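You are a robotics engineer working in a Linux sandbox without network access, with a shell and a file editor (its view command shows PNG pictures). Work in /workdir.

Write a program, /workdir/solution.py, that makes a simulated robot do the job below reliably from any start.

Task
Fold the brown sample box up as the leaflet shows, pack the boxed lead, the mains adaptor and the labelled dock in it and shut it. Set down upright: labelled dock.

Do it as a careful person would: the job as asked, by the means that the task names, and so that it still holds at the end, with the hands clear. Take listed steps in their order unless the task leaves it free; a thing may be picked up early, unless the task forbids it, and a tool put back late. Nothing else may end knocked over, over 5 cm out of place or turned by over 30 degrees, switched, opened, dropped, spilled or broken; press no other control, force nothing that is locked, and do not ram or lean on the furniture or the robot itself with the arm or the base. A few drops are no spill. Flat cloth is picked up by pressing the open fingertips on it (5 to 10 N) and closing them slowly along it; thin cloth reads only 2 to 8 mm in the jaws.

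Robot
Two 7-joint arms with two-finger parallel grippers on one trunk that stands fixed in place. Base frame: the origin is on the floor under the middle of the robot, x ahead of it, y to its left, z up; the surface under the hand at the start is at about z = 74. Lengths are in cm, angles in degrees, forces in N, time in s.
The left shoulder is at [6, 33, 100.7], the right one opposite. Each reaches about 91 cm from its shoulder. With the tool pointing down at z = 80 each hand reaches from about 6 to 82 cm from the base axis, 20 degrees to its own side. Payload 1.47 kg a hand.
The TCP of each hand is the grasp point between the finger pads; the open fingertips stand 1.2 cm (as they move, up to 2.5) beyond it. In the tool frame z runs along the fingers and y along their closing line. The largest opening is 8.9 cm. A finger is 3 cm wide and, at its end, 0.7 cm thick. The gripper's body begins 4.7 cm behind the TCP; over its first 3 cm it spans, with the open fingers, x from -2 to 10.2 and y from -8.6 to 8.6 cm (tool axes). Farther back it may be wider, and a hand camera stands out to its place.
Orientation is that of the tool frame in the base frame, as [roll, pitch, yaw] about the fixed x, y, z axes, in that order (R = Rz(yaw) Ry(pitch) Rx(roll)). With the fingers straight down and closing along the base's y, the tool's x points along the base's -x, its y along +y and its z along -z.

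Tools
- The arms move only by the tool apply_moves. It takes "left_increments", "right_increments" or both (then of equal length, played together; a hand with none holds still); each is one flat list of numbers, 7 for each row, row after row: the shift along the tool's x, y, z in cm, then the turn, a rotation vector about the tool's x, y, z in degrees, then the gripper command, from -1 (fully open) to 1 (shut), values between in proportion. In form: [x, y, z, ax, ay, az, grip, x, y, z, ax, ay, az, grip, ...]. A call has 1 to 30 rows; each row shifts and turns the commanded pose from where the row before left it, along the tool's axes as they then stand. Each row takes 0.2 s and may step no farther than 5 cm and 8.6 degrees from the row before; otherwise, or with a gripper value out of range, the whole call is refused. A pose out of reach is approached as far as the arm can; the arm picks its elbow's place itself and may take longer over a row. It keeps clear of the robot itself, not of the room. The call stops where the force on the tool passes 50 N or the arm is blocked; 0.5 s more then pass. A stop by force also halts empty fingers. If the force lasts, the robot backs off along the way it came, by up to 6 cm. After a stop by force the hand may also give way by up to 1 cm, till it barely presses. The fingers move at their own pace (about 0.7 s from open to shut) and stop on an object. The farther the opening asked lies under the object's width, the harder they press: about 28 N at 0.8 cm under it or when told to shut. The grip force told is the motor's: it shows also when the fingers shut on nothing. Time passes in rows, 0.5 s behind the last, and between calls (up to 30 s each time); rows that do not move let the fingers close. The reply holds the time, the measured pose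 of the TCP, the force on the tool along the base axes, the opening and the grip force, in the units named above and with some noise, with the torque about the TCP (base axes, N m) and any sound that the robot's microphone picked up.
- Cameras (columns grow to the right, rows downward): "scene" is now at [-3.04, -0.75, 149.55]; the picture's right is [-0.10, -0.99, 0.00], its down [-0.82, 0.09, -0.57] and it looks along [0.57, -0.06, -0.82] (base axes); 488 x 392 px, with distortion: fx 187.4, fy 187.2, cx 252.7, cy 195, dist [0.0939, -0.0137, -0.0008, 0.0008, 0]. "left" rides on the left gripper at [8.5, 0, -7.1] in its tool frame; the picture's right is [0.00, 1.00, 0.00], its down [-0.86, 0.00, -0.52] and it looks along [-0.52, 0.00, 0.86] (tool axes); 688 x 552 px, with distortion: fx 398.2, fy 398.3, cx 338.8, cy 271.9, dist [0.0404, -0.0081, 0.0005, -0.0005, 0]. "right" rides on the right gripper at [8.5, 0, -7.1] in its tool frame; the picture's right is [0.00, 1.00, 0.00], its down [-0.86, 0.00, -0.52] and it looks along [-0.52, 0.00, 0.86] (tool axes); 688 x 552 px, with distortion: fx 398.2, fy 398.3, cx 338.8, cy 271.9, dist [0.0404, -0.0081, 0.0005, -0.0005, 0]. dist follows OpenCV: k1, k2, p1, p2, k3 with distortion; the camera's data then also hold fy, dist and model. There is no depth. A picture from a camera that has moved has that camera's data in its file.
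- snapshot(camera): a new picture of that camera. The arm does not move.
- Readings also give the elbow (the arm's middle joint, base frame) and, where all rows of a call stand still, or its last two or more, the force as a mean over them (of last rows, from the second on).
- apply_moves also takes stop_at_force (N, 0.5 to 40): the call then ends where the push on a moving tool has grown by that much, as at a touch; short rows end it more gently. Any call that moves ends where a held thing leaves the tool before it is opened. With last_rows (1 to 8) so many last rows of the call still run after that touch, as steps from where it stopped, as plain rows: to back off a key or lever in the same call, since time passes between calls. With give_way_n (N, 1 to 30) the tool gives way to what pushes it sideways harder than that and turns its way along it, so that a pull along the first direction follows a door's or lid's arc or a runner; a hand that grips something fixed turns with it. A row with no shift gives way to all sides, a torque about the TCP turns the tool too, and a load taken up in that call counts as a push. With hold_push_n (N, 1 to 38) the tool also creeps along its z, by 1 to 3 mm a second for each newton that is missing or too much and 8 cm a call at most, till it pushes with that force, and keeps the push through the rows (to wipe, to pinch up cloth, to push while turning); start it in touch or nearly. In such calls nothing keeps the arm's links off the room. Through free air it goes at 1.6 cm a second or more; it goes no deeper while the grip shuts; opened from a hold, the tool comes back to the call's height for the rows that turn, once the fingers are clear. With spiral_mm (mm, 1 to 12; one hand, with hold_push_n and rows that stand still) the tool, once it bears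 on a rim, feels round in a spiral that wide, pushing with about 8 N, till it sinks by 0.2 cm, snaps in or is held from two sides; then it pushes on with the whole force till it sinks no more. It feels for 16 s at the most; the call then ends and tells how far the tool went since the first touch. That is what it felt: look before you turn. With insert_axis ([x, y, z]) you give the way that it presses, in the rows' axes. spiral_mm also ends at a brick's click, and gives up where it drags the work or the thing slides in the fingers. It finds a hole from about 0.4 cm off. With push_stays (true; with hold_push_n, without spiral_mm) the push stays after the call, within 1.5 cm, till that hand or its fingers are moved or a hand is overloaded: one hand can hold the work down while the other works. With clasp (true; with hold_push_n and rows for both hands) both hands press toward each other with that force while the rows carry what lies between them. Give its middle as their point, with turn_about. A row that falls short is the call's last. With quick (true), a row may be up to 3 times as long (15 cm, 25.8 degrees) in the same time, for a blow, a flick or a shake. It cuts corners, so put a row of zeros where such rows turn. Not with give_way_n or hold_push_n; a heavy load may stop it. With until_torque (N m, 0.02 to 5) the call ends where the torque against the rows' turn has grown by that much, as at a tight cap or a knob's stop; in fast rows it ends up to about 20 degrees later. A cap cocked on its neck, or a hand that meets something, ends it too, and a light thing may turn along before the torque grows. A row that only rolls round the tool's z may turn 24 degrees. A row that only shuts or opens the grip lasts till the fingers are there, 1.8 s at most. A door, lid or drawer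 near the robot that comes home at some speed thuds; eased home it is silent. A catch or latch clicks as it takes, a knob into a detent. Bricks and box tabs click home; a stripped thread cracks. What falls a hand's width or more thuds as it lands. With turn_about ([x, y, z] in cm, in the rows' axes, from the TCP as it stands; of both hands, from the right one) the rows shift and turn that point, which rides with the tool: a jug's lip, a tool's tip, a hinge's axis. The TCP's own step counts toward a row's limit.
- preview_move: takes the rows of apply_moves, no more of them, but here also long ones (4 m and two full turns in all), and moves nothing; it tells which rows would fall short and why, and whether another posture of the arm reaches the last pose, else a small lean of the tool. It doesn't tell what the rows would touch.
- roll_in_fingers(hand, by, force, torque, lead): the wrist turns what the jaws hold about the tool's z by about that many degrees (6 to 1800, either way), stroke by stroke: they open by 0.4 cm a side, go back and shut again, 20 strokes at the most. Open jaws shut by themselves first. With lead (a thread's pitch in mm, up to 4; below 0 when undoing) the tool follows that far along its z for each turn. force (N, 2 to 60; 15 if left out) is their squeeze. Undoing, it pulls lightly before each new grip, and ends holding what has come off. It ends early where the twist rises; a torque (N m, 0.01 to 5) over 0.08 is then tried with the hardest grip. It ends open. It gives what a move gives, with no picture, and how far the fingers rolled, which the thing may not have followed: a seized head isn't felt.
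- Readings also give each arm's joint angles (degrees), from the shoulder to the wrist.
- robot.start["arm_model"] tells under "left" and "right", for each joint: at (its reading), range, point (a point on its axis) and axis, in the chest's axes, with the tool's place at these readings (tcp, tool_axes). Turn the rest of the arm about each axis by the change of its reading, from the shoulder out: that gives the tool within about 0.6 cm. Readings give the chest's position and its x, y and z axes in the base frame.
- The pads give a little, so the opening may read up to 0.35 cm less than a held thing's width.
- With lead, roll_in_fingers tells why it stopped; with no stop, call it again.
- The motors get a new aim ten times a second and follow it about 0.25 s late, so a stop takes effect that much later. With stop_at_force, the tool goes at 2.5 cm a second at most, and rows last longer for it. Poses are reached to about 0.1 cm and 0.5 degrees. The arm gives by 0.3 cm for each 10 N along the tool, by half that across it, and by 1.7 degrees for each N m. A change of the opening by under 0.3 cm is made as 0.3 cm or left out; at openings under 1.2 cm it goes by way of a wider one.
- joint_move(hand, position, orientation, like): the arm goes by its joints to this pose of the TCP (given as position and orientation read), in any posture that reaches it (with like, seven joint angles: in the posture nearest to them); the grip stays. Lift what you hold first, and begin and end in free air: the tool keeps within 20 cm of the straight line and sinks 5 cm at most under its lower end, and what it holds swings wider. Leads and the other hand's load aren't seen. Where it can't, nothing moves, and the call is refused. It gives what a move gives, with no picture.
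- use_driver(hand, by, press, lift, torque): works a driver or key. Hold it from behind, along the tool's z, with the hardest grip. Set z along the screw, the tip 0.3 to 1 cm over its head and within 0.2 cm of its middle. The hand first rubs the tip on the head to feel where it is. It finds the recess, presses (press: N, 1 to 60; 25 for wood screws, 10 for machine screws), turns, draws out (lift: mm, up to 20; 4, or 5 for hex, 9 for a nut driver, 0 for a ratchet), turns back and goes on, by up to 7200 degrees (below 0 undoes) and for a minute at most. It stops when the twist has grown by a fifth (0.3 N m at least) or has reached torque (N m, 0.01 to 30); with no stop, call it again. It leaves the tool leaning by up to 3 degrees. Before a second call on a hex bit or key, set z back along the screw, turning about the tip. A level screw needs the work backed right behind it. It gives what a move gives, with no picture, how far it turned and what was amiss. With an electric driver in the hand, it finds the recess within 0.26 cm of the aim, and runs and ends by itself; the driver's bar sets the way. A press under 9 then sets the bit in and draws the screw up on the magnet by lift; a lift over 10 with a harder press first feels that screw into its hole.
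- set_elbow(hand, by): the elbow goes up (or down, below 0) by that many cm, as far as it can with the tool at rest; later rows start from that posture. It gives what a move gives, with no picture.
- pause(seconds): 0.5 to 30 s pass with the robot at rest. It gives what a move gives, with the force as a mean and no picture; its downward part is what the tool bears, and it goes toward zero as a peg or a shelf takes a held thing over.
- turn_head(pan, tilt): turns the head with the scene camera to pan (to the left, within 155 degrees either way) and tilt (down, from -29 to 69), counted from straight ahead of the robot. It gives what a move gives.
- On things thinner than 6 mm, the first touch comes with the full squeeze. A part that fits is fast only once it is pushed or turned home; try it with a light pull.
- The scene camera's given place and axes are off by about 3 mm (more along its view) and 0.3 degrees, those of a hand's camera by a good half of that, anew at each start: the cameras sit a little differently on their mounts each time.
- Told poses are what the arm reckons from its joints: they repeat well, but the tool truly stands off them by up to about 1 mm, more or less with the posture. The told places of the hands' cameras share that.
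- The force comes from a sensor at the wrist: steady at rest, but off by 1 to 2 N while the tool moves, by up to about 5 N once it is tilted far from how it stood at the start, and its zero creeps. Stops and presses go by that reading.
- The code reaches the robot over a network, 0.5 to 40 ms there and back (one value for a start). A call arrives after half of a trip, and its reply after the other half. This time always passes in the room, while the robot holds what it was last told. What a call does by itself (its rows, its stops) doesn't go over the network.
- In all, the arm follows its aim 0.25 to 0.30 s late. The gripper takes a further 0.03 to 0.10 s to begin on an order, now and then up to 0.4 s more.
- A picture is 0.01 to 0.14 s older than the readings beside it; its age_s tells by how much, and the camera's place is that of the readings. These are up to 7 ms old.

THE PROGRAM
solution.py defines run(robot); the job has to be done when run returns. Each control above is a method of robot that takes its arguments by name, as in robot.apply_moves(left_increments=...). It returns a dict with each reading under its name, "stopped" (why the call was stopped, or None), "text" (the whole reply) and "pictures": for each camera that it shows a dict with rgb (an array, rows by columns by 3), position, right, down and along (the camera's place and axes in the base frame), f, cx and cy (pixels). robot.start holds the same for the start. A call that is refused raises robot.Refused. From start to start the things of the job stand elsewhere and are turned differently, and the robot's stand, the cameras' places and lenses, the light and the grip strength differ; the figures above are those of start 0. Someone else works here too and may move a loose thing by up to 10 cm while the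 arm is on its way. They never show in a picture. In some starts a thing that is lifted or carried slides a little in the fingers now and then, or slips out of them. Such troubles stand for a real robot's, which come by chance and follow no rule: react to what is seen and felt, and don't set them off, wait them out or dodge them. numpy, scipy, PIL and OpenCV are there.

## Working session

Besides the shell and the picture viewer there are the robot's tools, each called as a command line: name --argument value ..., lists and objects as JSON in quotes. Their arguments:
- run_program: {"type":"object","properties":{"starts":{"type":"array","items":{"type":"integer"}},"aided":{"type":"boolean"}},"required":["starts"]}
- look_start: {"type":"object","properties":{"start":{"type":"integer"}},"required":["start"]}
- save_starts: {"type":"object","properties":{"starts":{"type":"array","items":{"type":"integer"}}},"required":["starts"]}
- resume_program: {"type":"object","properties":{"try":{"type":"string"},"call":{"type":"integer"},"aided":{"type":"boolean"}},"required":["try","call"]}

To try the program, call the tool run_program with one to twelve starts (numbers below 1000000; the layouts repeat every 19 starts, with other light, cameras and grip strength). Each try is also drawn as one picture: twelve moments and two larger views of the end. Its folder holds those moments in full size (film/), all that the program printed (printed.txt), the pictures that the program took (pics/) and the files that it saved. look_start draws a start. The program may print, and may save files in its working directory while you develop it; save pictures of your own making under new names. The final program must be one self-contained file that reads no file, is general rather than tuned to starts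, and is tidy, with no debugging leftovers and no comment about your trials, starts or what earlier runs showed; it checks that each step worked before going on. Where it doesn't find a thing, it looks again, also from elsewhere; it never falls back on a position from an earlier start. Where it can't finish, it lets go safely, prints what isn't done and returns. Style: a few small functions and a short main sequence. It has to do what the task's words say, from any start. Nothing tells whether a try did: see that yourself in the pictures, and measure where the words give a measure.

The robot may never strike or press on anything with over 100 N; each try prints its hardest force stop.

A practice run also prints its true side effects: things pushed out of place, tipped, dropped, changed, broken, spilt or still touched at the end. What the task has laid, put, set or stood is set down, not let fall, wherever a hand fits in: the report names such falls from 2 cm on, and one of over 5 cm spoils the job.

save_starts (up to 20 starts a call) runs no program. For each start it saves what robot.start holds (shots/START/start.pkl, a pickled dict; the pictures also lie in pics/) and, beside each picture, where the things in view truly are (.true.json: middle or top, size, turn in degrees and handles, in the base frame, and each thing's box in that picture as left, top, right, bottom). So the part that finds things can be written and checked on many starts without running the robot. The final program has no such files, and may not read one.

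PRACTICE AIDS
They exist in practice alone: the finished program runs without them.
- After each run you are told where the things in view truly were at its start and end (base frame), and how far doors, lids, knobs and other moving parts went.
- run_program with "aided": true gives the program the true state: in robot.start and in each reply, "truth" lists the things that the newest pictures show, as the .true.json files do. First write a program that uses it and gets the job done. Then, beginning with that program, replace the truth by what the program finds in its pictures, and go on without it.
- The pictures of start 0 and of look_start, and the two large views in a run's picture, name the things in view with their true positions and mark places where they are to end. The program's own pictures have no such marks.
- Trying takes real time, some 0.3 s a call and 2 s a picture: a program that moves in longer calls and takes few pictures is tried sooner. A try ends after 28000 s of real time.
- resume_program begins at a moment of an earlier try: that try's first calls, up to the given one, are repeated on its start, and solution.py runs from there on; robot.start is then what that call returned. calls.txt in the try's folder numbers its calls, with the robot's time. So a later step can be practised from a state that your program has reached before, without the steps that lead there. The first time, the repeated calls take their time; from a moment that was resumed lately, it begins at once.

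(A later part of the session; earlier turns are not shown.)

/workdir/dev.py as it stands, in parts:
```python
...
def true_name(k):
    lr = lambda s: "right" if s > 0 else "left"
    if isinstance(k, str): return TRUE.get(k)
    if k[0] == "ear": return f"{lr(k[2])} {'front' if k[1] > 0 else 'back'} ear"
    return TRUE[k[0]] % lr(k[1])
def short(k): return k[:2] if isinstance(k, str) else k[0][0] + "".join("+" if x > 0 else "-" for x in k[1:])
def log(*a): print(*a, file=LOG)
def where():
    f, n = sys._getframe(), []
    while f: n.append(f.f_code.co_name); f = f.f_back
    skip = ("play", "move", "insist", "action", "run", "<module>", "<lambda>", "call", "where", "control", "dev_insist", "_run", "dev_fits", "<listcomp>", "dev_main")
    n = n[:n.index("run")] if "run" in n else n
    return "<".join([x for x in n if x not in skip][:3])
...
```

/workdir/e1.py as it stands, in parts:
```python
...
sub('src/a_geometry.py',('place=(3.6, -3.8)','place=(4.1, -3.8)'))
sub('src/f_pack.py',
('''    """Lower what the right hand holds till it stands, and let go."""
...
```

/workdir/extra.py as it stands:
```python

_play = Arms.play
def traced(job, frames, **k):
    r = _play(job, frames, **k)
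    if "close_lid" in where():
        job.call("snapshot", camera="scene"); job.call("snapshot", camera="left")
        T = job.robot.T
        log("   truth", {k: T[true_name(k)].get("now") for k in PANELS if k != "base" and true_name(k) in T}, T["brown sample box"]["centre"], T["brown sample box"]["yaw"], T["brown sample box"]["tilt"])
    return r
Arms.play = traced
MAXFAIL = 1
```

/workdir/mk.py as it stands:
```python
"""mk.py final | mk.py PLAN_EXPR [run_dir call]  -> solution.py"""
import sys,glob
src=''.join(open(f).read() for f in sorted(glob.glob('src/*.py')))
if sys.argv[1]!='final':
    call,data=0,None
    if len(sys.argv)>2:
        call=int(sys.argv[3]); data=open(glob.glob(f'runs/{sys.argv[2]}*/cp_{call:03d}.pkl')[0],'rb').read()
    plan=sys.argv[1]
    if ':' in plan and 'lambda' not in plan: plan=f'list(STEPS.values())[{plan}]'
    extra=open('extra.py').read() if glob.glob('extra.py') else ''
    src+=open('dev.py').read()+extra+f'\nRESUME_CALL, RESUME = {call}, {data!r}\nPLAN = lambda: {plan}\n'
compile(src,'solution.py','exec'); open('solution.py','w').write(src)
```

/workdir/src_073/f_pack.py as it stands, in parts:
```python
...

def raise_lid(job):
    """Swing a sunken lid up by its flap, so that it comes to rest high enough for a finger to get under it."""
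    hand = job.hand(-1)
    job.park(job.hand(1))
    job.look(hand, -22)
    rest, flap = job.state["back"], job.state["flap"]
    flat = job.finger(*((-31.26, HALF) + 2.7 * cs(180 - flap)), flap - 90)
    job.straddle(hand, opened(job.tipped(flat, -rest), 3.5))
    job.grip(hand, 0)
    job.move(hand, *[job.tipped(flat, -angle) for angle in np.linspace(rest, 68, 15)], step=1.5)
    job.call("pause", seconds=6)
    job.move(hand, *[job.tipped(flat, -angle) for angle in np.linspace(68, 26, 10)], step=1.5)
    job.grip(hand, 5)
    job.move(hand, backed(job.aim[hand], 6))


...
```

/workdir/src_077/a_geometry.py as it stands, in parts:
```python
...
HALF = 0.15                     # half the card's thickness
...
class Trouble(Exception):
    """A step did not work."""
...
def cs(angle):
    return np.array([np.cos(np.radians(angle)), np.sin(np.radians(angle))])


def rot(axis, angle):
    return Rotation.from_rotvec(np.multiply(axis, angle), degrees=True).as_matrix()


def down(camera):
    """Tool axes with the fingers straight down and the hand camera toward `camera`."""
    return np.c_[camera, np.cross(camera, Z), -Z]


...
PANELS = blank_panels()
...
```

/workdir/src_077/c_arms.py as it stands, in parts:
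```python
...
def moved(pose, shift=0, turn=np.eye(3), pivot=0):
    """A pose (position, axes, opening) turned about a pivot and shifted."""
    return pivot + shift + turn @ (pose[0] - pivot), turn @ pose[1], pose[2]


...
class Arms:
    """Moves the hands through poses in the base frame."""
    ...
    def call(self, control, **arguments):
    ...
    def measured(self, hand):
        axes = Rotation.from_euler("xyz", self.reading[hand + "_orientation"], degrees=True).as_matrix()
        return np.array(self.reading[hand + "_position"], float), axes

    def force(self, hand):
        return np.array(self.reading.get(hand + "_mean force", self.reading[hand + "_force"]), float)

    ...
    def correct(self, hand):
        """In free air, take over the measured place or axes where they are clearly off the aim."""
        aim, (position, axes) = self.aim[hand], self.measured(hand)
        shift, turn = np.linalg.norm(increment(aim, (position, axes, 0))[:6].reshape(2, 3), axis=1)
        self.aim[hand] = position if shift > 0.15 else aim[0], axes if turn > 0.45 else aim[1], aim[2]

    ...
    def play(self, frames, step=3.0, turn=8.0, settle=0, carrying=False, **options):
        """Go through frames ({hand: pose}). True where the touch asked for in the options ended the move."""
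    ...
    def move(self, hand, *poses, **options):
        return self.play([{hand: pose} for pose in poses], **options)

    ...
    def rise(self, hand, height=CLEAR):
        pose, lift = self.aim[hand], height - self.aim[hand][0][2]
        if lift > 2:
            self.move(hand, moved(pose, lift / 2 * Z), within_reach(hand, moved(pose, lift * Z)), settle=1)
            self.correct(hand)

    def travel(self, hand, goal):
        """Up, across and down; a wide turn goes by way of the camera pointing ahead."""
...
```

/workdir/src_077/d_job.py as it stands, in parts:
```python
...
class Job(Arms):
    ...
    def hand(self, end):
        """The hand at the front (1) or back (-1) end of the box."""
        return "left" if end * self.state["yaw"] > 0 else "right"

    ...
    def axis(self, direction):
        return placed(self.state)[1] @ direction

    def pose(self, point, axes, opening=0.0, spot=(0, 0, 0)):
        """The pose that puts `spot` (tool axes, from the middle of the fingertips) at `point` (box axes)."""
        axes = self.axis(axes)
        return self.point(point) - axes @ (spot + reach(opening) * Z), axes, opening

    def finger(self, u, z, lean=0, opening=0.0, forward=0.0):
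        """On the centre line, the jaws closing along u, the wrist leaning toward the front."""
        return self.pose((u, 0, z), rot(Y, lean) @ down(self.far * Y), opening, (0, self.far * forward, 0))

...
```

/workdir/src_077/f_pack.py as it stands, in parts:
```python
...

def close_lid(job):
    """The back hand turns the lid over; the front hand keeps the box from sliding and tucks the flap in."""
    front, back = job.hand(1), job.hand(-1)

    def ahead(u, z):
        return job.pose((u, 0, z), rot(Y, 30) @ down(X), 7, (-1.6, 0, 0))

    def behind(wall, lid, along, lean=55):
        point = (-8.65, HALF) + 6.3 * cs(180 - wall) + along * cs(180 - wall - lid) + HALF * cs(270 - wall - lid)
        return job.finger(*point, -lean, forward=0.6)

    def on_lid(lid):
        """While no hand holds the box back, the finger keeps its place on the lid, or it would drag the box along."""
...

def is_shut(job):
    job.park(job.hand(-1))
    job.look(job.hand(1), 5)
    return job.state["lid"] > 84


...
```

```bash
cd /workdir; cut -c1-330 runs/079_start134/log.txt | grep -v "snaps"
```

```text
== CP 462 STEP shut
== CP 462 shut
463 1016s apply  traced<travel<above l[ 43.2  25.7 100.4] F[0.3 0.2 0.5] w0.0/21 {fr=90 to=89 in=90 li=-1 fl=56 s+=90 w+=91 e++=90 e-+=84 s-=90 w-=91 e+-=90 e--=84}  
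   FIT 222cm 0.2s (43.2,20.5,90.4) err(0.0,-0.2,0.4) tilt 0/0 fr=88/90 to=90/89 in=90/90 ba=25/27 fl=60/56 s+=90/90 w+=91/91 e++=90/90 e-+=90/84 s-=90/90 w-=91/91 e+-=90/90 e--=90/84
466 1019s apply  traced<travel<get_under_lid r[ 43.5 -16.5  84.2] F[0.3 0.1 1. ] w0.0/21   
467 1021s apply  traced<get_under_lid<shut r[ 43.4 -10.7  77.8] F[0.4 0.1 0.7] w0.0/20   
468 1024s apply  traced<travel<close_lid l[43.1 35.8 80.1] F[0.7 0.3 0.4] w7.0/0   
   truth {'front': 89.6, 'top': 89.4, 'inner': 90.0, 'back': 26.7, 'lid': -1.2, 'flap': 55.7, ('side', 1): 89.8, ('wing', 1): 90.9, ('ear', 1, 1): 89.6, ('ear', -1, 1): 84.5, ('side', -1): 89.6, ('wing', -1): 90.9, ('ear', 1, -1): 89.6, ('ear', -1, -1): 83.8} [43.2, 20.7, 74.1] -180.0 0
471 1026s apply  traced<close_lid<shut l[43.1 31.7 80.1] F[0.6 1.2 0.4] w7.0/0   
   truth {'front': 89.6, 'top': 89.4, 'inner': 90.0, 'back': 26.7, 'lid': -1.2, 'flap': 55.7, ('side', 1): 89.8, ('wing', 1): 90.9, ('ear', 1, 1): 89.6, ('ear', -1, 1): 84.5, ('side', -1): 89.6, ('wing', -1): 90.9, ('ear', 1, -1): 89.6, ('ear', -1, -1): 83.8} [43.2, 20.7, 74.1] -180.0 0
474 1032s apply  traced<close_lid<shut r[43.1  8.6 87.9] F[ 1.  -1.2  1.1] w0.0/21 {ba=83 li=5 e-+=89 e--=89}  
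475 1033s apply  traced<close_lid<shut r[43.2  9.3 87.3] F[ 0.5 -1.1  1.4] w0.0/21 {ba=86}  
   truth {'front': 89.6, 'top': 89.4, 'inner': 90.0, 'back': 86.0, 'lid': 5.1, 'flap': 55.7, ('side', 1): 89.6, ('wing', 1): 90.9, ('ear', 1, 1): 89.6, ('ear', -1, 1): 89.4, ('side', -1): 89.2, ('wing', -1): 90.9, ('ear', 1, -1): 89.6, ('ear', -1, -1): 89.3} [43.2, 20.7, 74.1] -180.0 0
478 1040s apply  traced<close_lid<shut r[43.  18.3 87.5] F[ 0.6 -1.8  1.8] w0.0/20 {ba=90 li=57}  
479 1041s apply  traced<close_lid<shut r[43.  18.6 87.5] F[ 0.9 -1.3  1.6] w0.0/21 {li=58}  
   truth {'front': 89.8, 'top': 89.3, 'inner': 90.0, 'back': 90.4, 'lid': 57.8, 'flap': 55.7, ('side', 1): 89.6, ('wing', 1): 90.9, ('ear', 1, 1): 89.6, ('ear', -1, 1): 90.0, ('side', -1): 89.2, ('wing', -1): 90.9, ('ear', 1, -1): 89.6, ('ear', -1, -1): 90.0} [43.2, 20.7, 74.1] -179.0 0
482 1043s apply  traced<close_lid<shut l[43.1 32.6 89.1] F[0.8 0.4 0.4] w7.0/0   
   truth {'front': 89.6, 'top': 89.3, 'inner': 90.0, 'back': 90.4, 'lid': 57.6, 'flap': 55.7, ('side', 1): 89.6, ('wing', 1): 90.9, ('ear', 1, 1): 89.6, ('ear', -1, 1): 90.0, ('side', -1): 89.2, ('wing', -1): 90.9, ('ear', 1, -1): 89.6, ('ear', -1, -1): 90.0} [43.2, 20.8, 74.1] -179.0 0
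485 1050s apply  traced<close_lid<shut l[43.1 30.1 83.2] F[ 0.8  4.4 -1. ] w7.0/0 r[43.  19.7 85.4] F[-0.3 -3.6  4.6] w0.0/21 {ba=87 li=76 fl=98}  
486 1052s apply  traced<close_lid<shut l[43.1 30.2 82.6] F[ 0.8  4.2 -1.4] w7.0/0 r[43.  20.4 83.9] F[ 0.4 -3.1  5.9] w0.0/21 {li=85 fl=93}  
   truth {'front': 89.6, 'top': 89.3, 'inner': 90.0, 'back': 87.5, 'lid': 85.1, 'flap': 92.9, ('side', 1): 89.6, ('wing', 1): 90.7, ('ear', 1, 1): 89.6, ('ear', -1, 1): 89.5, ('side', -1): 89.2, ('wing', -1): 90.7, ('ear', 1, -1): 89.6, ('ear', -1, -1): 89.4} [43.2, 20.6, 74.1] -179.0 0
489 1054s apply  traced<close_lid<shut l[43.1 31.9 80. ] F[0.8 0.4 0.3] w7.0/0 {li=87 fl=92}  
   truth {'front': 89.6, 'top': 89.3, 'inner': 90.0, 'back': 87.7, 'lid': 87.1, 'flap': 91.7, ('side', 1): 89.6, ('wing', 1): 90.7, ('ear', 1, 1): 89.6, ('ear', -1, 1): 89.5, ('side', -1): 89.2, ('wing', -1): 90.6, ('ear', 1, -1): 89.6, ('ear', -1, -1): 89.4} [43.2, 20.6, 74.1] -179.0 0
492 1058s apply  traced<close_lid<shut r[43.  23.1 82.3] F[-0.7 -3.7  7.9] w0.0/21 {ba=90 li=92 fl=88 e--=93}  
   truth {'front': 89.6, 'top': 89.3, 'inner': 90.0, 'back': 90.4, 'lid': 91.9, 'flap': 88.3, ('side', 1): 89.6, ('wing', 1): 90.7, ('ear', 1, 1): 89.6, ('ear', -1, 1): 90.0, ('side', -1): 89.6, ('wing', -1): 90.6, ('ear', 1, -1): 89.6, ('ear', -1, -1): 93.1} [43.2, 20.6, 74.1] -179.0 0
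495 1062s apply  traced<close_lid<shut r[43.  23.1 82.3] F[-1.2 -4.2 11.6] w0.0/20   
   truth {'front': 89.6, 'top': 89.3, 'inner': 90.0, 'back': 90.4, 'lid': 91.9, 'flap': 88.3, ('side', 1): 89.6, ('wing', 1): 90.7, ('ear', 1, 1): 89.6, ('ear', -1, 1): 90.1, ('side', -1): 89.6, ('wing', -1): 90.6, ('ear', 1, -1): 89.6, ('ear', -1, -1): 93.1} [43.2, 20.6, 74.1] -179.0 0
498 1063s apply  traced<rise<close_lid r[43.  23.2 91.3] F[0.5 0.3 0.5] w0.0/21 {ba=88 li=94 fl=86 e--=90}  
   truth {'front': 89.6, 'top': 89.3, 'inner': 90.0, 'back': 88.4, 'lid': 93.9, 'flap': 86.0, ('side', 1): 89.6, ('wing', 1): 90.7, ('ear', 1, 1): 89.6, ('ear', -1, 1): 89.5, ('side', -1): 89.6, ('wing', -1): 90.6, ('ear', 1, -1): 89.6, ('ear', -1, -1): 90.0} [43.2, 20.6, 74.1] -179.0 0
501 1064s apply  traced<shut l[43.  37.9 80. ] F[0.9 0.1 0.3] w7.0/0   
502 1066s apply  traced<rise<park r[43.1 23.3 97.9] F[0.3 0.2 0.7] w0.0/20   
503 1067s joint  swing<park<is_shut r[ 54.  -31.1 102. ] F[-0.6  0.7  0.4] w0.0/21 q[  8   0  -5 108   0  72   2] e[ 11.3 -32.8 130. ]   
504 1069s apply  traced<rise<travel l[43.  37.9 91.9] F[0.9 0.1 0. ] w7.0/0   
505 1070s apply  traced<travel<above l[ 43.1  25.5 100.4] F[ 0.4 -0.1  0.4] w0.0/23   
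   FIT 198cm 0.2s (43.2,20.4,90.9) err(0.0,-0.2,-0.1) tilt 0/0 fr=87/90 to=90/89 in=90/90 ba=89/88 li=91/94 fl=87/86 s+=90/90 w+=91/91 e++=90/90 e-+=90/90 s-=89/90 w-=91/91 e+-=90/90 e--=90/90
508 1075s apply  traced<travel<press l[43.  28.3 90.7] F[0.5 0.3 0.3] w0.0/23   
509 1078s apply  traced<press<pin l[43.  28.3 83.7] F[0.3 0.1 0.5] w0.0/23   
510 1082s apply  traced<press<pin l[43.3 28.2 82.7] F[-10.9   0.7  31.7] w0.0/22 {to=95 in=86 fl=84}  
511 1083s apply  traced<rise<seat_wall_top l[43.  28.4 90.2] F[0.5 0.2 0. ] w0.0/23   
512 1087s apply  traced<travel<above l[ 43.3  25.4 100.5] F[0.3 0.3 0.3] w0.0/23   
   FIT 186cm 0.2s (43.5,20.4,90.7) err(-0.0,-0.2,0.7) tilt 0/0 fr=87/90 to=90/95 in=90/86 ba=88/88 li=91/94 fl=87/84 s+=91/90 w+=91/91 e++=90/90 e-+=90/90 s-=89/90 w-=91/91 e+-=90/90 e--=90/90
515 1090s joint  swing<park<shut l[ 40.   58.1 102. ] F[0.5 0.  0.4] w0.0/23 q[-31 -11  -5 120  -1  71 -36] e[  5.5  33.2 130.5]   
##  DONE
== CP 515 END
##  t=1090 calls=516 (43.5,20.4,90.7) err(-0.0,-0.2,0.7) tilt 0/0 fr=87/90 to=90/95 in=90/86 ba=88/88 li=91/94 fl=87/84 s+=91/90 w+=91/91 e++=90/90 e-+=90/90 s-=89/90 w-=91/91 e+-=90/90 e--=90/90
```

```bash
cd /workdir; cp st134.pkl runs/078_start134/cp_474.pkl; cat >> extra.py <<'EOF'

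def probe(job):
    front, back = "left", "right"
    def ahead(u, z):
        return job.pose((u, 0, z), rot(Y, 30) @ down(X), 7, (-1.6, 0, 0))
    def behind(wall, lid, along, lean=55):
        point = (-8.65, HALF) + 6.3 * cs(180 - wall) + along * cs(180 - wall - lid) + HALF * cs(270 - wall - lid)
        return job.finger(*point, -lean, forward=0.6)
    def on_lid(lid):
        return behind(91, lid, np.interp(lid, (30, 55, 80, 89), (6, 11, 11, 13.3)), np.interp(lid, (72, 89), (55, 41)))
    def on_flap(lid, flap, along):
        return ahead(*((-8.65, 6.45) + 16.31 * cs(90 - lid) + along * cs(90 - lid - flap) + HALF * cs(180 - lid - flap)))
    def show(tag):
        job.call("snapshot", camera="scene"); job.call("snapshot", camera="left"); job.call("snapshot", camera="right")
        T = job.robot.T
        log("   truth", tag, {short(k): T[true_name(k)].get("now") for k in PANELS if k != "base" and true_name(k) in T}, T["brown sample box"]["centre"], T["brown sample box"]["yaw"], T["brown sample box"]["tilt"])
    p, R = job.measured(front)
    M = R @ (rot(Y, 30) @ down(X)).T
    job.state.update(x=0, y=0, yaw=np.degrees(np.arctan2(M[1, 0], M[0, 0])))
    d = p - on_flap(60, 35, 4.3)[0]
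    job.state.update(x=d[0], y=d[1])
    log("state", d, job.state["yaw"], "back off", job.measured(back)[0] - on_lid(55)[0], job.reading["left_joint angles"], job.reading["right_joint angles"])
    job.aim = {front: on_flap(60, 35, 4.3), back: on_lid(55)}
    show("start")
    tuck = ((60, 58, 4.3), (61, 70, 4.1), (62, 82, 3.9), (63, 94, 3.7), (65, 105, 3.5), (70, 105, 3.3), (75, 105, 2.8))
    frames = [{front: on_flap(*stage), back: on_lid(stage[0] - 3)} for stage in tuck]
    job.play([*frames, {**frames[-1], back: on_lid(78)}], step=0.25, settle=2)
    show("tucked")
    job.move(front, ahead(12, 9), ahead(12, 5.3), ahead(9, 5.3), step=1.5)
    show("withdrawn")
    r = job.move(back, *map(on_lid, (83, 87, 89)), step=0.3, stop_at_force=14)
    show(f"pressed {r}")
EOF
python3 mk.py '[probe]' 078_start134 474
```

```text
(no output)
```

resume_program --try "078_start134" --call 474 --aided true

```text
start 134: the program ran to its end; ended at 1058 s after 17 calls; force stops 0; side effects: sample box lid is still touched; picture: runs/080_start134/film.png
truly, at the start (base frame, cm): brown sample box middle [39.6, 22.0, 74.1], turned -161.0 degrees; boxed lead middle [55.9, -24.7, 75.4], turned -52.0 degrees; brown sample box inside top [39.6, 21.9, 74.3], turned -161.0 degrees; mains adaptor middle [49.2, -29.5, 75.7], turned -57.0 degrees; labelled dock middle [42.4, -34.5, 76.8], turned -50.0 degrees; brown sample box back wall middle [43.4, 10.8, 74.1], turned to -0.0 degrees (shut 90.0, open 0.0); brown sample box lid flap middle [50.7, -10.1, 74.1], turned to -0.0 degrees (shut 90.0, open 0.0); brown sample box left back ear middle [56.8, 16.1, 74.1], turned to 0.0 degrees (shut 90.0, open 0.0); brown sample box left side middle [53.1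, 26.7, 74.1], turned to 0.0 degrees (shut 90.0, open 0.0); yellow tray middle [49.2, -29.5, 74.6], turned -54.0 degrees; brown sample box lid middle [47.1, 0.2, 74.1], turned to 0.0 degrees (shut 90.0, open 0.0); brown sample box right back ear middle [29.7, 6.7, 74.1], turned to 0.0 degrees (shut 90.0, open 0.0); brown sample box right lid wing middle [34.8, -4.5, 74.1], turned to 0.0 degrees (shut 90.0, open 0.0); brown sample box right side middle [26.0, 17.3, 74.1], turned to 0.0 degrees (shut 90.0, open 0.0); brown sample box front wall middle [35.7, 33.2, 74.1], turned to -0.0 degrees (shut 90.0, open 0.0); brown sample box left lid wing middle [59.7, 4.1, 74.1], turned to 0.0 degrees (shut 90.0, open 0.0)
truly, at the end (base frame, cm): brown sample box middle [43.2, 20.5, 74.1], turned -180.0 degrees; brown sample box wall top middle [43.2, 28.8, 80.4], turned to 91.6 degrees (shut 90.0, open 0.0); brown sample box lid middle [43.2, 20.0, 80.1], turned to 91.9 degrees (shut 90.0, open 0.0); brown sample box front wall middle [43.2, 29.2, 77.3], turned to 89.6 degrees (shut 90.0, open 0.0); brown sample box inner wall middle [43.2, 28.4, 77.3], turned to 87.7 degrees (shut 90.0, open 0.0); brown sample box lid flap middle [43.2, 28.1, 77.1], turned to 88.3 degrees (shut 90.0, open 0.0); brown sample box right side middle [32.1, 20.4, 77.3], turned to 89.6 degrees (shut 90.0, open 0.0); brown sample box back wall middle [43.3, 11.8, 77.3], turned to 90.4 degrees (shut 90.0, open 0.0); brown sample box left side middle [54.4, 20.5, 77.3], turned to 89.6 degrees (shut 90.0, open 0.0); grey t-shirt middle [77.8, 56.6, 78.4], its own corners (two of the hem, then the upper outer ends) [[78.5, 47.3, 74.3], [75.9, 57.7, 74.2], [90.2, 48.6, 75.2], [71.8, 49.8, 74.1]],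 the middle of its top edge [80.9, 67.6, 74.4], 12% lying open; box leaflet middle [83.8, 6.0, 87.3], turned -94.0 degrees
truly, parts that move: brown sample box back wall turns from 90 (shut) to 0 (open) degrees: -0 at the start, -0 to 90.4 on the way, 90.4 at the end; brown sample box lid flap turns from 90 (shut) to 0 (open) degrees: -0 at the start, -0 to 95.5 on the way, 88.3 at the end; brown sample box left back ear turns from 90 (shut) to 0 (open) degrees: 0 at the start, 0 to 90 on the way, 89.5 at the end; brown sample box left side turns from 90 (shut) to 0 (open) degrees: 0 at the start, 0 to 89.6 on the way, 89.6 at the end; brown sample box lid turns from 90 (shut) to 0 (open) degrees: 0 at the start, -1.2 to 91.9 on the way, 91.9 at the end; brown sample box right back ear turns from 90 (shut) to 0 (open) degrees: 0 at the start, 0 to 90 on the way, 89.5 at the end; brown sample box right lid wing turns from 90 (shut) to 0 (open) degrees: 0 at the start, 0 to 90.9 on the way, 90.7 at the end; brown sample box right side turns from 90 (shut) to 0 (open) degrees: 0 at the start, 0 to 89.8 on the way, 89.6 at the end
DONE
t=1058 calls=491 (43.1,20.5,90.1) err(-0.1,0.0,0.1) tilt 0/0 fr=88/90 to=90/92 in=90/88 ba=25/90 li=0/92 fl=60/88 s+=90/90 w+=91/91 e++=90 e-+=90/90 s-=90/90 w-=91/90 e+-=90 e--=90/90
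```

```bash
cd /workdir; cut -c1-330 runs/080_start134/log.txt | grep -v "snaps"; sed -n 462,480p runs/080_start134/calls.txt; ls runs/078_start134/pics | sed -n 1,400p | tr '\n' ' ' | sed 's/[0-9a-z_]*\.json//g' | tr -s ' ' | cut -c1-1500
```

```text
== CP 474 STEP probe
state [43.1 20.5  0.1] 90.1 back off [-0.   0.  -0.1] [-31.2, -7.6, 16.0, 139.8, 35.8, 61.6, 53.2] [32.9, 25.6, 17.1, 112.5, 90.5, 28.2, -34.6]
   truth start {'fr': 89.6, 'to': 89.3, 'in': 90.0, 'ba': 90.4, 'li': 58.2, 'fl': 55.7, 's+': 89.6, 'w+': 90.9, 'e-+': 90.0, 's-': 89.2, 'w-': 90.9, 'e--': 90.0} [43.2, 20.7, 74.1] -180.0 0
478 1050s apply  traced<probe l[43.1 30.1 83.6] F[-0.4  4.4  4.4] w7.1/2 r[43.  19.9 85.7] F[-1.7 -6.2  9.3] w0.0/22 {ba=88 li=73 fl=96}  
479 1052s apply  traced<probe l[43.1 30.1 82.7] F[1.  1.4 0.5] w7.0/0 r[43.  20.6 83.6] F[-0.2 -2.2  4.8] w0.0/23 {to=92 in=88 li=89 fl=90}  
   truth tucked {'fr': 89.6, 'to': 91.6, 'in': 87.7, 'ba': 87.8, 'li': 88.8, 'fl': 90.5, 's+': 89.6, 'w+': 90.7, 'e-+': 89.5, 's-': 89.3, 'w-': 90.6, 'e--': 89.5} [43.2, 20.5, 74.1] -180.0 0
483 1054s apply  traced<probe l[43.1 31.8 80.1] F[0.8 0.4 0.4] w7.0/0   
   truth withdrawn {'fr': 89.6, 'to': 91.6, 'in': 87.7, 'ba': 87.8, 'li': 88.8, 'fl': 90.5, 's+': 89.6, 'w+': 90.7, 'e-+': 89.5, 's-': 89.3, 'w-': 90.6, 'e--': 89.5} [43.2, 20.5, 74.1] -180.0 0
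487 1058s apply  traced<probe r[43.  23.3 82.3] F[-1.2 -3.1  7.9] w0.0/22 {ba=90 li=92 fl=88}  
   truth pressed False {'fr': 89.6, 'to': 91.6, 'in': 87.7, 'ba': 90.4, 'li': 91.9, 'fl': 88.3, 's+': 89.6, 'w+': 90.7, 'e-+': 89.5, 's-': 89.6, 'w-': 90.5, 'e--': 89.5} [43.2, 20.5, 74.1] -180.0 0
##  DONE
== CP 490 END
##  t=1058 calls=491 (43.1,20.5,90.1) err(-0.1,0.0,0.1) tilt 0/0 fr=88/90 to=90/92 in=90/88 ba=25/90 li=0/92 fl=60/88 s+=90/90 w+=91/91 e++=90 e-+=90/90 s-=90/90 w-=91/90 e+-=90 e--=90/90
462 1011.6 s joint_move
463 1015.7 s apply_moves
464 1015.7 s snapshot
465 1015.9 s snapshot
466 1019.0 s apply_moves
467 1021.3 s apply_moves
468 1024.1 s apply_moves
469 1025.6 s apply_moves
470 1032.1 s apply_moves
471 1033.0 s apply_moves
472 1039.5 s apply_moves
473 1040.5 s apply_moves
474 1043.0 s apply_moves
475 1043.0 s snapshot
476 1043.0 s snapshot
477 1043.1 s snapshot
478 1049.6 s apply_moves
479 1051.9 s apply_moves
480 1051.9 s snapshot
 000_left.png 000_right.png 000_scene.png 005_scene.png 006_scene.png 016_scene.png 027_scene.png 037_scene.png 048_scene.png 049_scene.png 051_left.png 054_left.png 056_left.png 060_right.png 063_right.png 065_right.png 074_left.png 075_scene.png 091_scene.png 098_left.png 099_scene.png 125_left.png 126_scene.png 134_left.png 135_scene.png 159_left.png 160_scene.png 166_left.png 167_scene.png 177_left.png 178_scene.png 184_left.png 185_scene.png 195_left.png 196_scene.png 202_left.png 203_scene.png 214_left.png 215_scene.png 221_left.png 222_scene.png 233_left.png 234_scene.png 241_left.png 242_scene.png 265_left.png 266_scene.png 281_left.png 282_scene.png 291_left.png 292_scene.png 308_scene.png 310_left.png 311_scene.png 322_scene.png 327_right.png 328_scene.png 350_right.png 351_scene.png 358_right.png 359_scene.png 382_right.png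 383_scene.png 387_left.png 388_scene.png 399_scene.png 404_right.png 405_scene.png 428_right.png 429_scene.png 435_scene.png 437_left.png 438_scene.png 448_scene.png 451_right.png 453_right.png 459_scene.png 464_right.png 469_right.png 471_right.png 477_scene.png 482_right.png 487_right.png 489_right.png 495_scene.png 500_right.png 504_left.png 505_scene.png 528_scene.png 531_left.png 532_scene.png 554_scene.png 557_left.png 558_scene.png 574_scene.png 577_left.png 578_scene.png 594_scene.png 
```

```bash
cd /workdir; cp st134.pkl runs/078_start134/cp_522.pkl; cat > extra.py <<'EOF'

def show(job, tag):
    job.call("snapshot", camera="scene"); job.call("snapshot", camera="left")
    T = job.robot.T
    log("   truth", tag, {short(k): T[true_name(k)].get("now") for k in PANELS if k != "base" and true_name(k) in T}, T["brown sample box"]["centre"], T["brown sample box"]["yaw"], T["brown sample box"]["tilt"])
def probe(job):
    front, back = "left", "right"
    def ahead(u, z):
        return job.pose((u, 0, z), rot(Y, 30) @ down(X), 7, (-1.6, 0, 0))
    def behind(wall, lid, along, lean=55):
        point = (-8.65, HALF) + 6.3 * cs(180 - wall) + along * cs(180 - wall - lid) + HALF * cs(270 - wall - lid)
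        return job.finger(*point, -lean, forward=0.6)
    p, R = job.measured(front)
    M = R @ (rot(Y, 30) @ down(X)).T
    job.state.update(x=0, y=0, yaw=np.degrees(np.arctan2(M[1, 0], M[0, 0])))
    d = p - ahead(8.9, 5.3)[0]
    job.state.update(x=d[0], y=d[1])
    job.aim = {front: ahead(8.9, 5.3), back: job.finger(-29, 2.7, -47, forward=0.6)}
    log("state", d, job.state["yaw"], "back off", job.measured(back)[0] - job.aim[back][0], job.reading["left_joint angles"], job.reading["right_joint angles"], job.reading["right_elbow"])
    show(job, "start")
    frames = [*[behind(wall, 0, 14, 47) for wall in np.linspace(15, 55, 6)], *[behind(wall, 0, along) for wall, along in np.linspace((55, 14), (90, 6), 7)]]
    for f in frames:
        job.move(back, f, step=1.2)
        log("   q", job.reading["right_joint angles"], job.reading["right_elbow"], "left F", job.force("left"))
    show(job, "end")
EOF
python3 mk.py '[probe]' 078_start134 522
```

```text
(no output)
```

resume_program --try "078_start134" --call 522 --aided true

```text
start 134: the program ran to its end; ended at 1158 s after 18 calls; force stops 0; side effects: sample box lid is still touched; picture: runs/081_start134/film.png
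truly, at the start (base frame, cm): brown sample box middle [39.6, 22.0, 74.1], turned -161.0 degrees; boxed lead middle [55.9, -24.7, 75.4], turned -52.0 degrees; brown sample box inside top [39.6, 21.9, 74.3], turned -161.0 degrees; mains adaptor middle [49.2, -29.5, 75.7], turned -57.0 degrees; labelled dock middle [42.4, -34.5, 76.8], turned -50.0 degrees; brown sample box back wall middle [43.4, 10.8, 74.1], turned to -0.0 degrees (shut 90.0, open 0.0); brown sample box lid flap middle [50.7, -10.1, 74.1], turned to -0.0 degrees (shut 90.0, open 0.0); brown sample box left back ear middle [56.8, 16.1, 74.1], turned to 0.0 degrees (shut 90.0, open 0.0); brown sample box left side middle [53.1, 26.7, 74.1], turned to 0.0 degrees (shut 90.0, open 0.0); yellow tray middle [49.2, -29.5, 74.6], turned -54.0 degrees; brown sample box lid middle [47.1, 0.2, 74.1], turned to 0.0 degrees (shut 90.0, open 0.0); brown sample box right back ear middle [29.7, 6.7, 74.1], turned to 0.0 degrees (shut 90.0, open 0.0); brown sample box right lid wing middle [34.8, -4.5, 74.1], turned to 0.0 degrees (shut 90.0, open 0.0); brown sample box right side middle [26.0, 17.3, 74.1], turned to 0.0 degrees (shut 90.0, open 0.0); brown sample box front wall middle [35.7, 33.2, 74.1], turned to -0.0 degrees (shut 90.0, open 0.0); brown sample box left lid wing middle [59.7, 4.1, 74.1], turned to 0.0 degrees (shut 90.0, open 0.0)
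truly, at the end (base frame, cm): brown sample box middle [44.0, 20.0, 74.1], turned -178.0 degrees; boxed lead middle [47.8, 21.5, 75.3], turned 93.0 degrees; mains adaptor middle [39.9, 24.0, 75.6], turned 93.0 degrees; brown sample box lid middle [44.3, 11.5, 86.9], turned to 57.2 degrees (shut 90.0, open 0.0); brown sample box wall top middle [43.8, 28.4, 80.4], turned to 93.7 degrees (shut 90.0, open 0.0); brown sample box front wall middle [43.8, 28.7, 77.3], turned to 89.6 degrees (shut 90.0, open 0.0); brown sample box inner wall middle [43.8, 28.0, 77.3], turned to 85.7 degrees (shut 90.0, open 0.0); brown sample box back wall middle [44.3, 9.7, 76.8], turned to 58.0 degrees (shut 90.0, open 0.0); brown sample box lid flap middle [44.1, 17.6, 94.9], turned to 51.6 degrees (shut 90.0, open 0.0); brown sample box right lid wing middle [33.5, 13.6, 86.2], turned to 89.8 degrees (shut 90.0, open 0.0); brown sample box left lid wing middle [54.9, 14.2, 86.2], turned to 89.8 degrees (shut 90.0, open 0.0); brown sample box right back ear middle [36.0, 11.4, 77.3], turned to 87.6 degrees (shut 90.0, open 0.0); brown sample box left back ear middle [52.5, 11.8, 77.3], turned to 87.5 degrees (shut 90.0, open 0.0); brown sample box left side middle [55.2, 20.3, 77.3], turned to 89.6 degrees (shut 90.0, open 0.0); brown sample box right side middle [32.9, 19.7, 77.3], turned to 89.7 degrees (shut 90.0, open 0.0); box leaflet middle [83.8, 6.0, 87.3], turned -94.0 degrees
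truly, parts that move: brown sample box back wall turns from 90 (shut) to 0 (open) degrees: -0 at the start, -0 to 90.4 on the way, 58 at the end; brown sample box lid flap turns from 90 (shut) to 0 (open) degrees: -0 at the start, -0 to 96.1 on the way, 51.6 at the end; brown sample box left back ear turns from 90 (shut) to 0 (open) degrees: 0 at the start, 0 to 90.1 on the way, 87.5 at the end; brown sample box left side turns from 90 (shut) to 0 (open) degrees: 0 at the start, 0 to 89.7 on the way, 89.6 at the end; brown sample box lid turns from 90 (shut) to 0 (open) degrees: 0 at the start, 0 to 85.1 on the way, 57.2 at the end; brown sample box right back ear turns from 90 (shut) to 0 (open) degrees: 0 at the start, 0 to 90.2 on the way, 87.6 at the end; brown sample box right lid wing turns from 90 (shut) to 0 (open) degrees: 0 at the start, 0 to 90.9 on the way, 89.8 at the end; brown sample box right side turns from 90 (shut) to 0 (open) degrees: 0 at the start, 0 to 89.7 on the way, 89.7 at the end
DONE
t=1158 calls=540 (44.1,20.0,91.4) err(0.1,0.0,-0.6) tilt 0/0 fr=88/90 to=90/94 in=90/86 ba=25/58 li=0/57 fl=60/52 s+=90/90 w+=91/90 e++=90 e-+=90/88 s-=90/90 w-=91/90 e+-=90 e--=90/88
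```

```bash
cd /workdir; cut -c1-300 runs/081_start134/log.txt | grep -v "snaps"
```

```text
== CP 522 STEP probe
state [44.1 20.   0. ] 91.4 back off [-0.1 -0.1 -0.1] [-28.6, 6.2, 18.3, 142.9, 41.5, 44.6, 47.5] [10.8, 18.0, 2.1, 136.9, 77.4, 46.7, -55.6] [19.8, -30.21, 126.9]
   truth start {'fr': 89.6, 'to': 93.7, 'in': 85.6, 'ba': 30.2, 'li': 36.3, 'fl': 51.6, 's+': 89.7, 'w+': 89.8, 'e-+': 85.4, 's-': 89.7, 'w-': 89.8, 'e--': 84.6} [44.0, 20.0, 74.1] -178.0 0
525 1146s apply  probe r[ 44.8 -10.5  80.4] F[0.1 0.1 0.9] w0.0/23   
   q [11.5, 13.7, 2.3, 137.7, 75.1, 47.1, -51.0] [17.79, -30.42, 127.89] left F [0.6 0.3 0.2]
526 1148s apply  probe r[44.7 -9.6 83.1] F[0.1 0.1 1. ] w0.0/23   
   q [12.2, 9.5, 2.7, 138.2, 72.7, 47.7, -45.9] [15.69, -30.69, 128.71] left F [0.6 0.3 0.2]
527 1149s apply  probe r[44.8 -8.3 85.7] F[0.4 0.2 1.2] w0.0/23   
   q [13.2, 6.1, 3.5, 138.0, 70.8, 47.9, -40.9] [14.02, -30.8, 129.3] left F [0.5 0.3 0.1]
528 1150s apply  probe r[44.7 -6.7 88. ] F[0.1 0.3 1. ] w0.0/23   
   q [14.3, 3.4, 4.5, 137.3, 69.3, 47.9, -36.0] [12.62, -30.9, 129.61] left F [0.6 0.3 0.2]
529 1151s apply  probe r[44.6 -4.9 90.1] F[ 0.1 -0.1  0.8] w0.0/22   
   q [15.6, 1.5, 5.7, 136.1, 68.2, 47.6, -31.4] [11.6, -30.92, 129.9] left F [0.5 0.4 0.1]
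530 1152s apply  probe r[44.6 -2.7 91.9] F[0.4 0.  1.1] w0.0/23   
   q [17.1, 0.5, 7.2, 134.5, 67.5, 46.7, -27.0] [10.99, -30.8, 130.01] left F [0.5 0.4 0.1]
531 1153s apply  probe r[44.6 -2.8 91.6] F[ 0.2 -0.3  0.9] w0.0/23   
   q [15.1, 2.6, 5.6, 135.3, 76.5, 52.4, -37.1] [12.2, -30.78, 129.71] left F [0.6 0.3 0.1]
532 1154s apply  probe r[44.6 -0.4 91.5] F[ 0.2 -0.2  1. ] w0.0/23 {ba=34 li=38}  
   q [16.9, 4.2, 7.4, 133.7, 78.4, 49.9, -36.4] [12.8, -30.21, 129.52] left F [0.6 0.4 0.1]
533 1155s apply  probe r[44.5  1.8 91.2] F[ 0.5 -0.2  0.9] w0.0/23 {ba=38 li=41 e--=86}  
   q [18.6, 6.1, 9.1, 132.0, 80.4, 47.4, -36.1] [13.61, -29.6, 129.3] left F [0.5 0.3 0.1]
534 1156s apply  probe r[44.4  3.9 90.5] F[ 0.5 -0.4  1.4] w0.0/22 {ba=43 li=45}  
   q [20.2, 8.5, 10.5, 130.2, 82.4, 44.9, -36.4] [14.5, -28.81, 128.9] left F [0.5 0.4 0.1]
535 1156s apply  probe r[44.4  5.8 89.7] F[ 0.4 -0.1  1. ] w0.0/22 {ba=48 li=48 e-+=87}  
   q [21.6, 11.2, 11.7, 128.3, 84.4, 42.7, -37.2] [15.59, -28.1, 128.41] left F [0.6 0.4 0.1]
536 1158s apply  probe r[44.4  7.4 88.6] F[ 0.3 -0.5  1.4] w0.0/22 {ba=53 li=52 e--=87}  
   q [22.8, 14.0, 12.7, 126.4, 86.3, 40.7, -38.3] [16.69, -27.3, 127.89] left F [0.6 0.4 0.2]
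537 1158s apply  probe r[44.4  8.8 87.3] F[ 0.6 -0.3  1.2] w0.0/23 {ba=58 li=57}  
   q [23.8, 17.0, 13.5, 124.5, 88.2, 38.9, -39.9] [17.8, -26.4, 127.18] left F [0.6 0.4 0.1]
   truth end {'fr': 89.6, 'to': 93.7, 'in': 85.7, 'ba': 58.0, 'li': 57.2, 'fl': 51.6, 's+': 89.7, 'w+': 89.8, 'e-+': 87.6, 's-': 89.6, 'w-': 89.8, 'e--': 87.5} [44.0, 20.0, 74.1] -178.0 0
##  DONE
== CP 539 END
##  t=1158 calls=540 (44.1,20.0,91.4) err(0.1,0.0,-0.6) tilt 0/0 fr=88/90 to=90/94 in=90/86 ba=25/58 li=0/57 fl=60/52 s+=90/90 w+=91/90 e++=90 e-+=90/88 s-=90/90 w-=91/90 e+-=90 e--=90/88
```

```bash
cd /workdir
python3 - <<'EOF'
s=open('src/f_pack.py').read()
a=s.index('def close_lid(job):'); b=s.index('def is_shut(job):')
new='''def ahead(job, u, z):
    """The open front hand, leaning out, with the inner corners of its fingertips at this place."""
    return job.pose((u, 0, z), rot(Y, 30) @ down(X), 7, (-1.6, 0, 0))


def push_lid(job, hand, *poses, step):
    if job.move(hand, *poses, step=step, settle=1, stop_at_force=14):
        raise Trouble("the lid catches on something")


def raise_lid(job):
    """While the front hand keeps the box from sliding, turn the lid over till its crease gives, and hold the back wall up."""
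    def behind(wall, lid, along, lean=55):
        point = (-8.65, HALF) + 6.3 * cs(180 - wall) + along * cs(180 - wall - lid) + HALF * cs(270 - wall - lid)
        return job.finger(*point, -lean, forward=0.6)

    front, back = job.hand(1), job.hand(-1)
    job.travel(front, ahead(job, 13, 5.3))
    job.move(front, ahead(job, 8.9, 5.3), step=1)
    if job.state["lid"] < 10:
        job.move(back, *[behind(wall, 0, 14, 47) for wall in np.linspace(15, 55, 6)],
                 *[behind(wall, 0, along) for wall, along in np.linspace((55, 14), (90, 6), 7)], step=1.2, settle=1)
        push_lid(job, back, *[behind(91, lid, max(6, lid / 5)) for lid in range(5, 61, 5)], step=0.4)
        job.call("pause", seconds=3)
        job.move(back, behind(90, 25, 4), behind(88, 0, 1), step=1)
    push_lid(job, back, behind(90, 0, -1.3), step=0.5)


def tuck_flap(job):
    """Draw the lid down by its flap, which is bent well in as it passes the front wall, and press the lid home."""
    def on_flap(lid, flap):
        return ahead(job, *((-8.65, 6.45) + 16.31 * cs(90 - lid) + 2.8 * cs(90 - lid - flap) + HALF * cs(180 - lid - flap)))

    front = job.hand(1)
    job.move(front, ahead(job, 13, 5.5), ahead(job, 13, 22), ahead(job, 8, 25), on_flap(18, 25), step=3, settle=1)
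    job.correct(front)
    push_lid(job, front, *[on_flap(*stage) for stage in ((22, 50), (33, 55), (44, 58), (55, 63))], step=0.5)
    push_lid(job, front, *[on_flap(*stage) for stage in ((60, 80), (63, 103), (69, 113), (75, 106))], step=0.25)
    job.move(front, ahead(job, 10, 9), ahead(job, 10, 14), ahead(job, 2, 14), step=1.5)
    push_lid(job, front, ahead(job, 2, 8.4), step=0.4)
    job.move(front, job.aim[front], settle=15, hold_push_n=12, insert_axis=(-job.aim[front][1][2]).tolist())
    job.rise(front)


'''
s=s[:a]+new+s[b:]
s=s.replace('''            try:
                close_lid(job)
            finally:
                job.move(job.hand(1), moved(job.aim[job.hand(1)], 6 * job.axis(X)))    # out from under the flap
''','''            try:
                raise_lid(job)
            finally:
                job.move(job.hand(1), moved(job.aim[job.hand(1)], 4 * job.axis(X)), step=2)    # out from under the flap
            tuck_flap(job)
''').replace("job.move(front, ahead(job, 13, 5.5), ahead(job, 13, 22)","job.move(front, ahead(job, 13, 22)")
open('src/f_pack.py','w').write(s)
EOF
cat > extra.py <<'EOF'

_play = Arms.play
def show(job, tag=""):
    job.call("snapshot", camera="scene"); job.call("snapshot", camera=job.hand(1))
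    T = job.robot.T
    log("   truth", tag, {short(k): T[true_name(k)].get("now") for k in ("back", "lid", "flap", "top", ("wing", 1), ("wing", -1), ("ear", -1, 1), ("ear", -1, -1))}, T["brown sample box"]["centre"], T["brown sample box"]["yaw"], T["brown sample box"]["tilt"])
def traced(job, frames, **k):
    w = where()
    if w.startswith("traced<push_lid<tuck_flap"):
        for f in frames:
            r = _play(job, [f], **k); show(job)
            if r: return r
        return False
    r = _play(job, frames, **k)
    if "raise_lid" in w or "tuck_flap" in w: show(job)
    return r
Arms.play = traced
MAXFAIL = 1
EOF
python3 mk.py '[shut]' 078_start134 462
```

```text
(no output)
```

resume_program --try "078_start134" --call 462 --aided true

```text
start 134: the program ran to its end; ended at 1103 s after 77 calls; force stops 0; side effects: none; picture: runs/082_start134/film.png
truly, at the start (base frame, cm): brown sample box middle [39.6, 22.0, 74.1], turned -161.0 degrees; boxed lead middle [55.9, -24.7, 75.4], turned -52.0 degrees; brown sample box inside top [39.6, 21.9, 74.3], turned -161.0 degrees; mains adaptor middle [49.2, -29.5, 75.7], turned -57.0 degrees; labelled dock middle [42.4, -34.5, 76.8], turned -50.0 degrees; brown sample box back wall middle [43.4, 10.8, 74.1], turned to -0.0 degrees (shut 90.0, open 0.0); brown sample box lid flap middle [50.7, -10.1, 74.1], turned to -0.0 degrees (shut 90.0, open 0.0); brown sample box left back ear middle [56.8, 16.1, 74.1], turned to 0.0 degrees (shut 90.0, open 0.0); brown sample box left side middle [53.1, 26.7, 74.1], turned to 0.0 degrees (shut 90.0, open 0.0); yellow tray middle [49.2, -29.5, 74.6], turned -54.0 degrees; brown sample box lid middle [47.1, 0.2, 74.1], turned to 0.0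 degrees (shut 90.0, open 0.0); brown sample box right back ear middle [29.7, 6.7, 74.1], turned to 0.0 degrees (shut 90.0, open 0.0); brown sample box right lid wing middle [34.8, -4.5, 74.1], turned to 0.0 degrees (shut 90.0, open 0.0); brown sample box right side middle [26.0, 17.3, 74.1], turned to 0.0 degrees (shut 90.0, open 0.0); brown sample box front wall middle [35.7, 33.2, 74.1], turned to -0.0 degrees (shut 90.0, open 0.0); brown sample box left lid wing middle [59.7, 4.1, 74.1], turned to 0.0 degrees (shut 90.0, open 0.0)
truly, at the end (base frame, cm): brown sample box middle [43.3, 23.7, 74.1], turned -179.0 degrees; boxed lead middle [47.1, 24.5, 75.3], turned 93.0 degrees; brown sample box inside top [43.3, 23.5, 74.3], turned -179.0 degrees; mains adaptor middle [39.2, 27.2, 75.6], turned 92.0 degrees; labelled dock middle [39.6, 20.2, 76.7], turned 3.0 degrees; yellow tray middle [49.3, -29.6, 74.6], turned -54.0 degrees; brown sample box wall top middle [43.1, 32.0, 80.5], turned to 89.3 degrees (shut 90.0, open 0.0); brown sample box front wall middle [43.1, 32.4, 77.3], turned to 89.6 degrees (shut 90.0, open 0.0); brown sample box inner wall middle [43.1, 31.7, 77.4], turned to 90.1 degrees (shut 90.0, open 0.0); polishing cloth middle [79.4, -42.8, 76.2], its own corners [[79.2, -40.5, 74.3], [69.8, -43.6, 74.1], [81.6, -39.5, 79.1], [90.9, -44.0, 74.1]], 19% lying open; brown sample box lid flap middle [43.6, 9.5, 96.6], turned to 56.4 degrees (shut 90.0, open 0.0); brown sample box right side middle [32.1, 23.5, 77.3], turned to 89.6 degrees (shut 90.0, open 0.0); brown sample box lid middle [43.6, 9.1, 86.7], turned to 33.5 degrees (shut 90.0, open 0.0); grey t-shirt middle [77.8, 56.6, 78.4], its own corners (two of the hem, then the upper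 outer ends) [[78.5, 47.3, 74.3], [75.9, 57.7, 74.2], [90.2, 48.6, 75.2], [71.8, 49.8, 74.1]], the middle of its top edge [80.9, 67.6, 74.4], 12% lying open; brown sample box left side middle [54.5, 23.9, 77.3], turned to 89.2 degrees (shut 90.0, open 0.0); brown sample box left lid wing middle [54.2, 11.7, 87.5], turned to 90.9 degrees (shut 90.0, open 0.0)
truly, parts that move: brown sample box back wall turns from 90 (shut) to 0 (open) degrees: -0 at the start, -0 to 90.4 on the way, 45.8 at the end; brown sample box lid flap turns from 90 (shut) to 0 (open) degrees: -0 at the start, -0 to 72.3 on the way, 56.4 at the end; brown sample box left back ear turns from 90 (shut) to 0 (open) degrees: 0 at the start, 0 to 90 on the way, 86.1 at the end; brown sample box left side turns from 90 (shut) to 0 (open) degrees: 0 at the start, 0 to 89.6 on the way, 89.2 at the end; brown sample box lid turns from 90 (shut) to 0 (open) degrees: 0 at the start, -1.3 to 63.3 on the way, 33.5 at the end; brown sample box right back ear turns from 90 (shut) to 0 (open) degrees: 0 at the start, 0 to 90 on the way, 86.5 at the end; brown sample box right lid wing turns from 90 (shut) to 0 (open) degrees: 0 at the start, 0 to 90.9 on the way, 90.9 at the end; brown sample box right side turns from 90 (shut) to 0 (open) degrees: 0 at the start, 0 to 89.8 on the way, 89.6 at the end
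Not yet: the box is not where it was
^^^^^^^^
  File "solution.py", line 628, in insist
    print("Not yet:", trouble)
    ~~~~~^^^^^^^^^^^^^^^^^^^^^
  File "solution.py", line 1315, in print
    if len(FAILS) >= MAXFAIL: raise RuntimeError("too many")
                              ^^^^^^^^^^^^^^^^^^^^^^^^^^^^^^
RuntimeError: too many

t=1103 calls=539 (43.3,23.7,92.7) err(0.0,-0.0,1.7) tilt 0/0 fr=90/90 to=90/89 in=90/90 ba=50/46 li=24/34 fl=60/56 s+=90/90 w+=91/91 e++=90 e-+=90/86 s-=89/89 w-=91/91 e+-=90 e--=90/86
```

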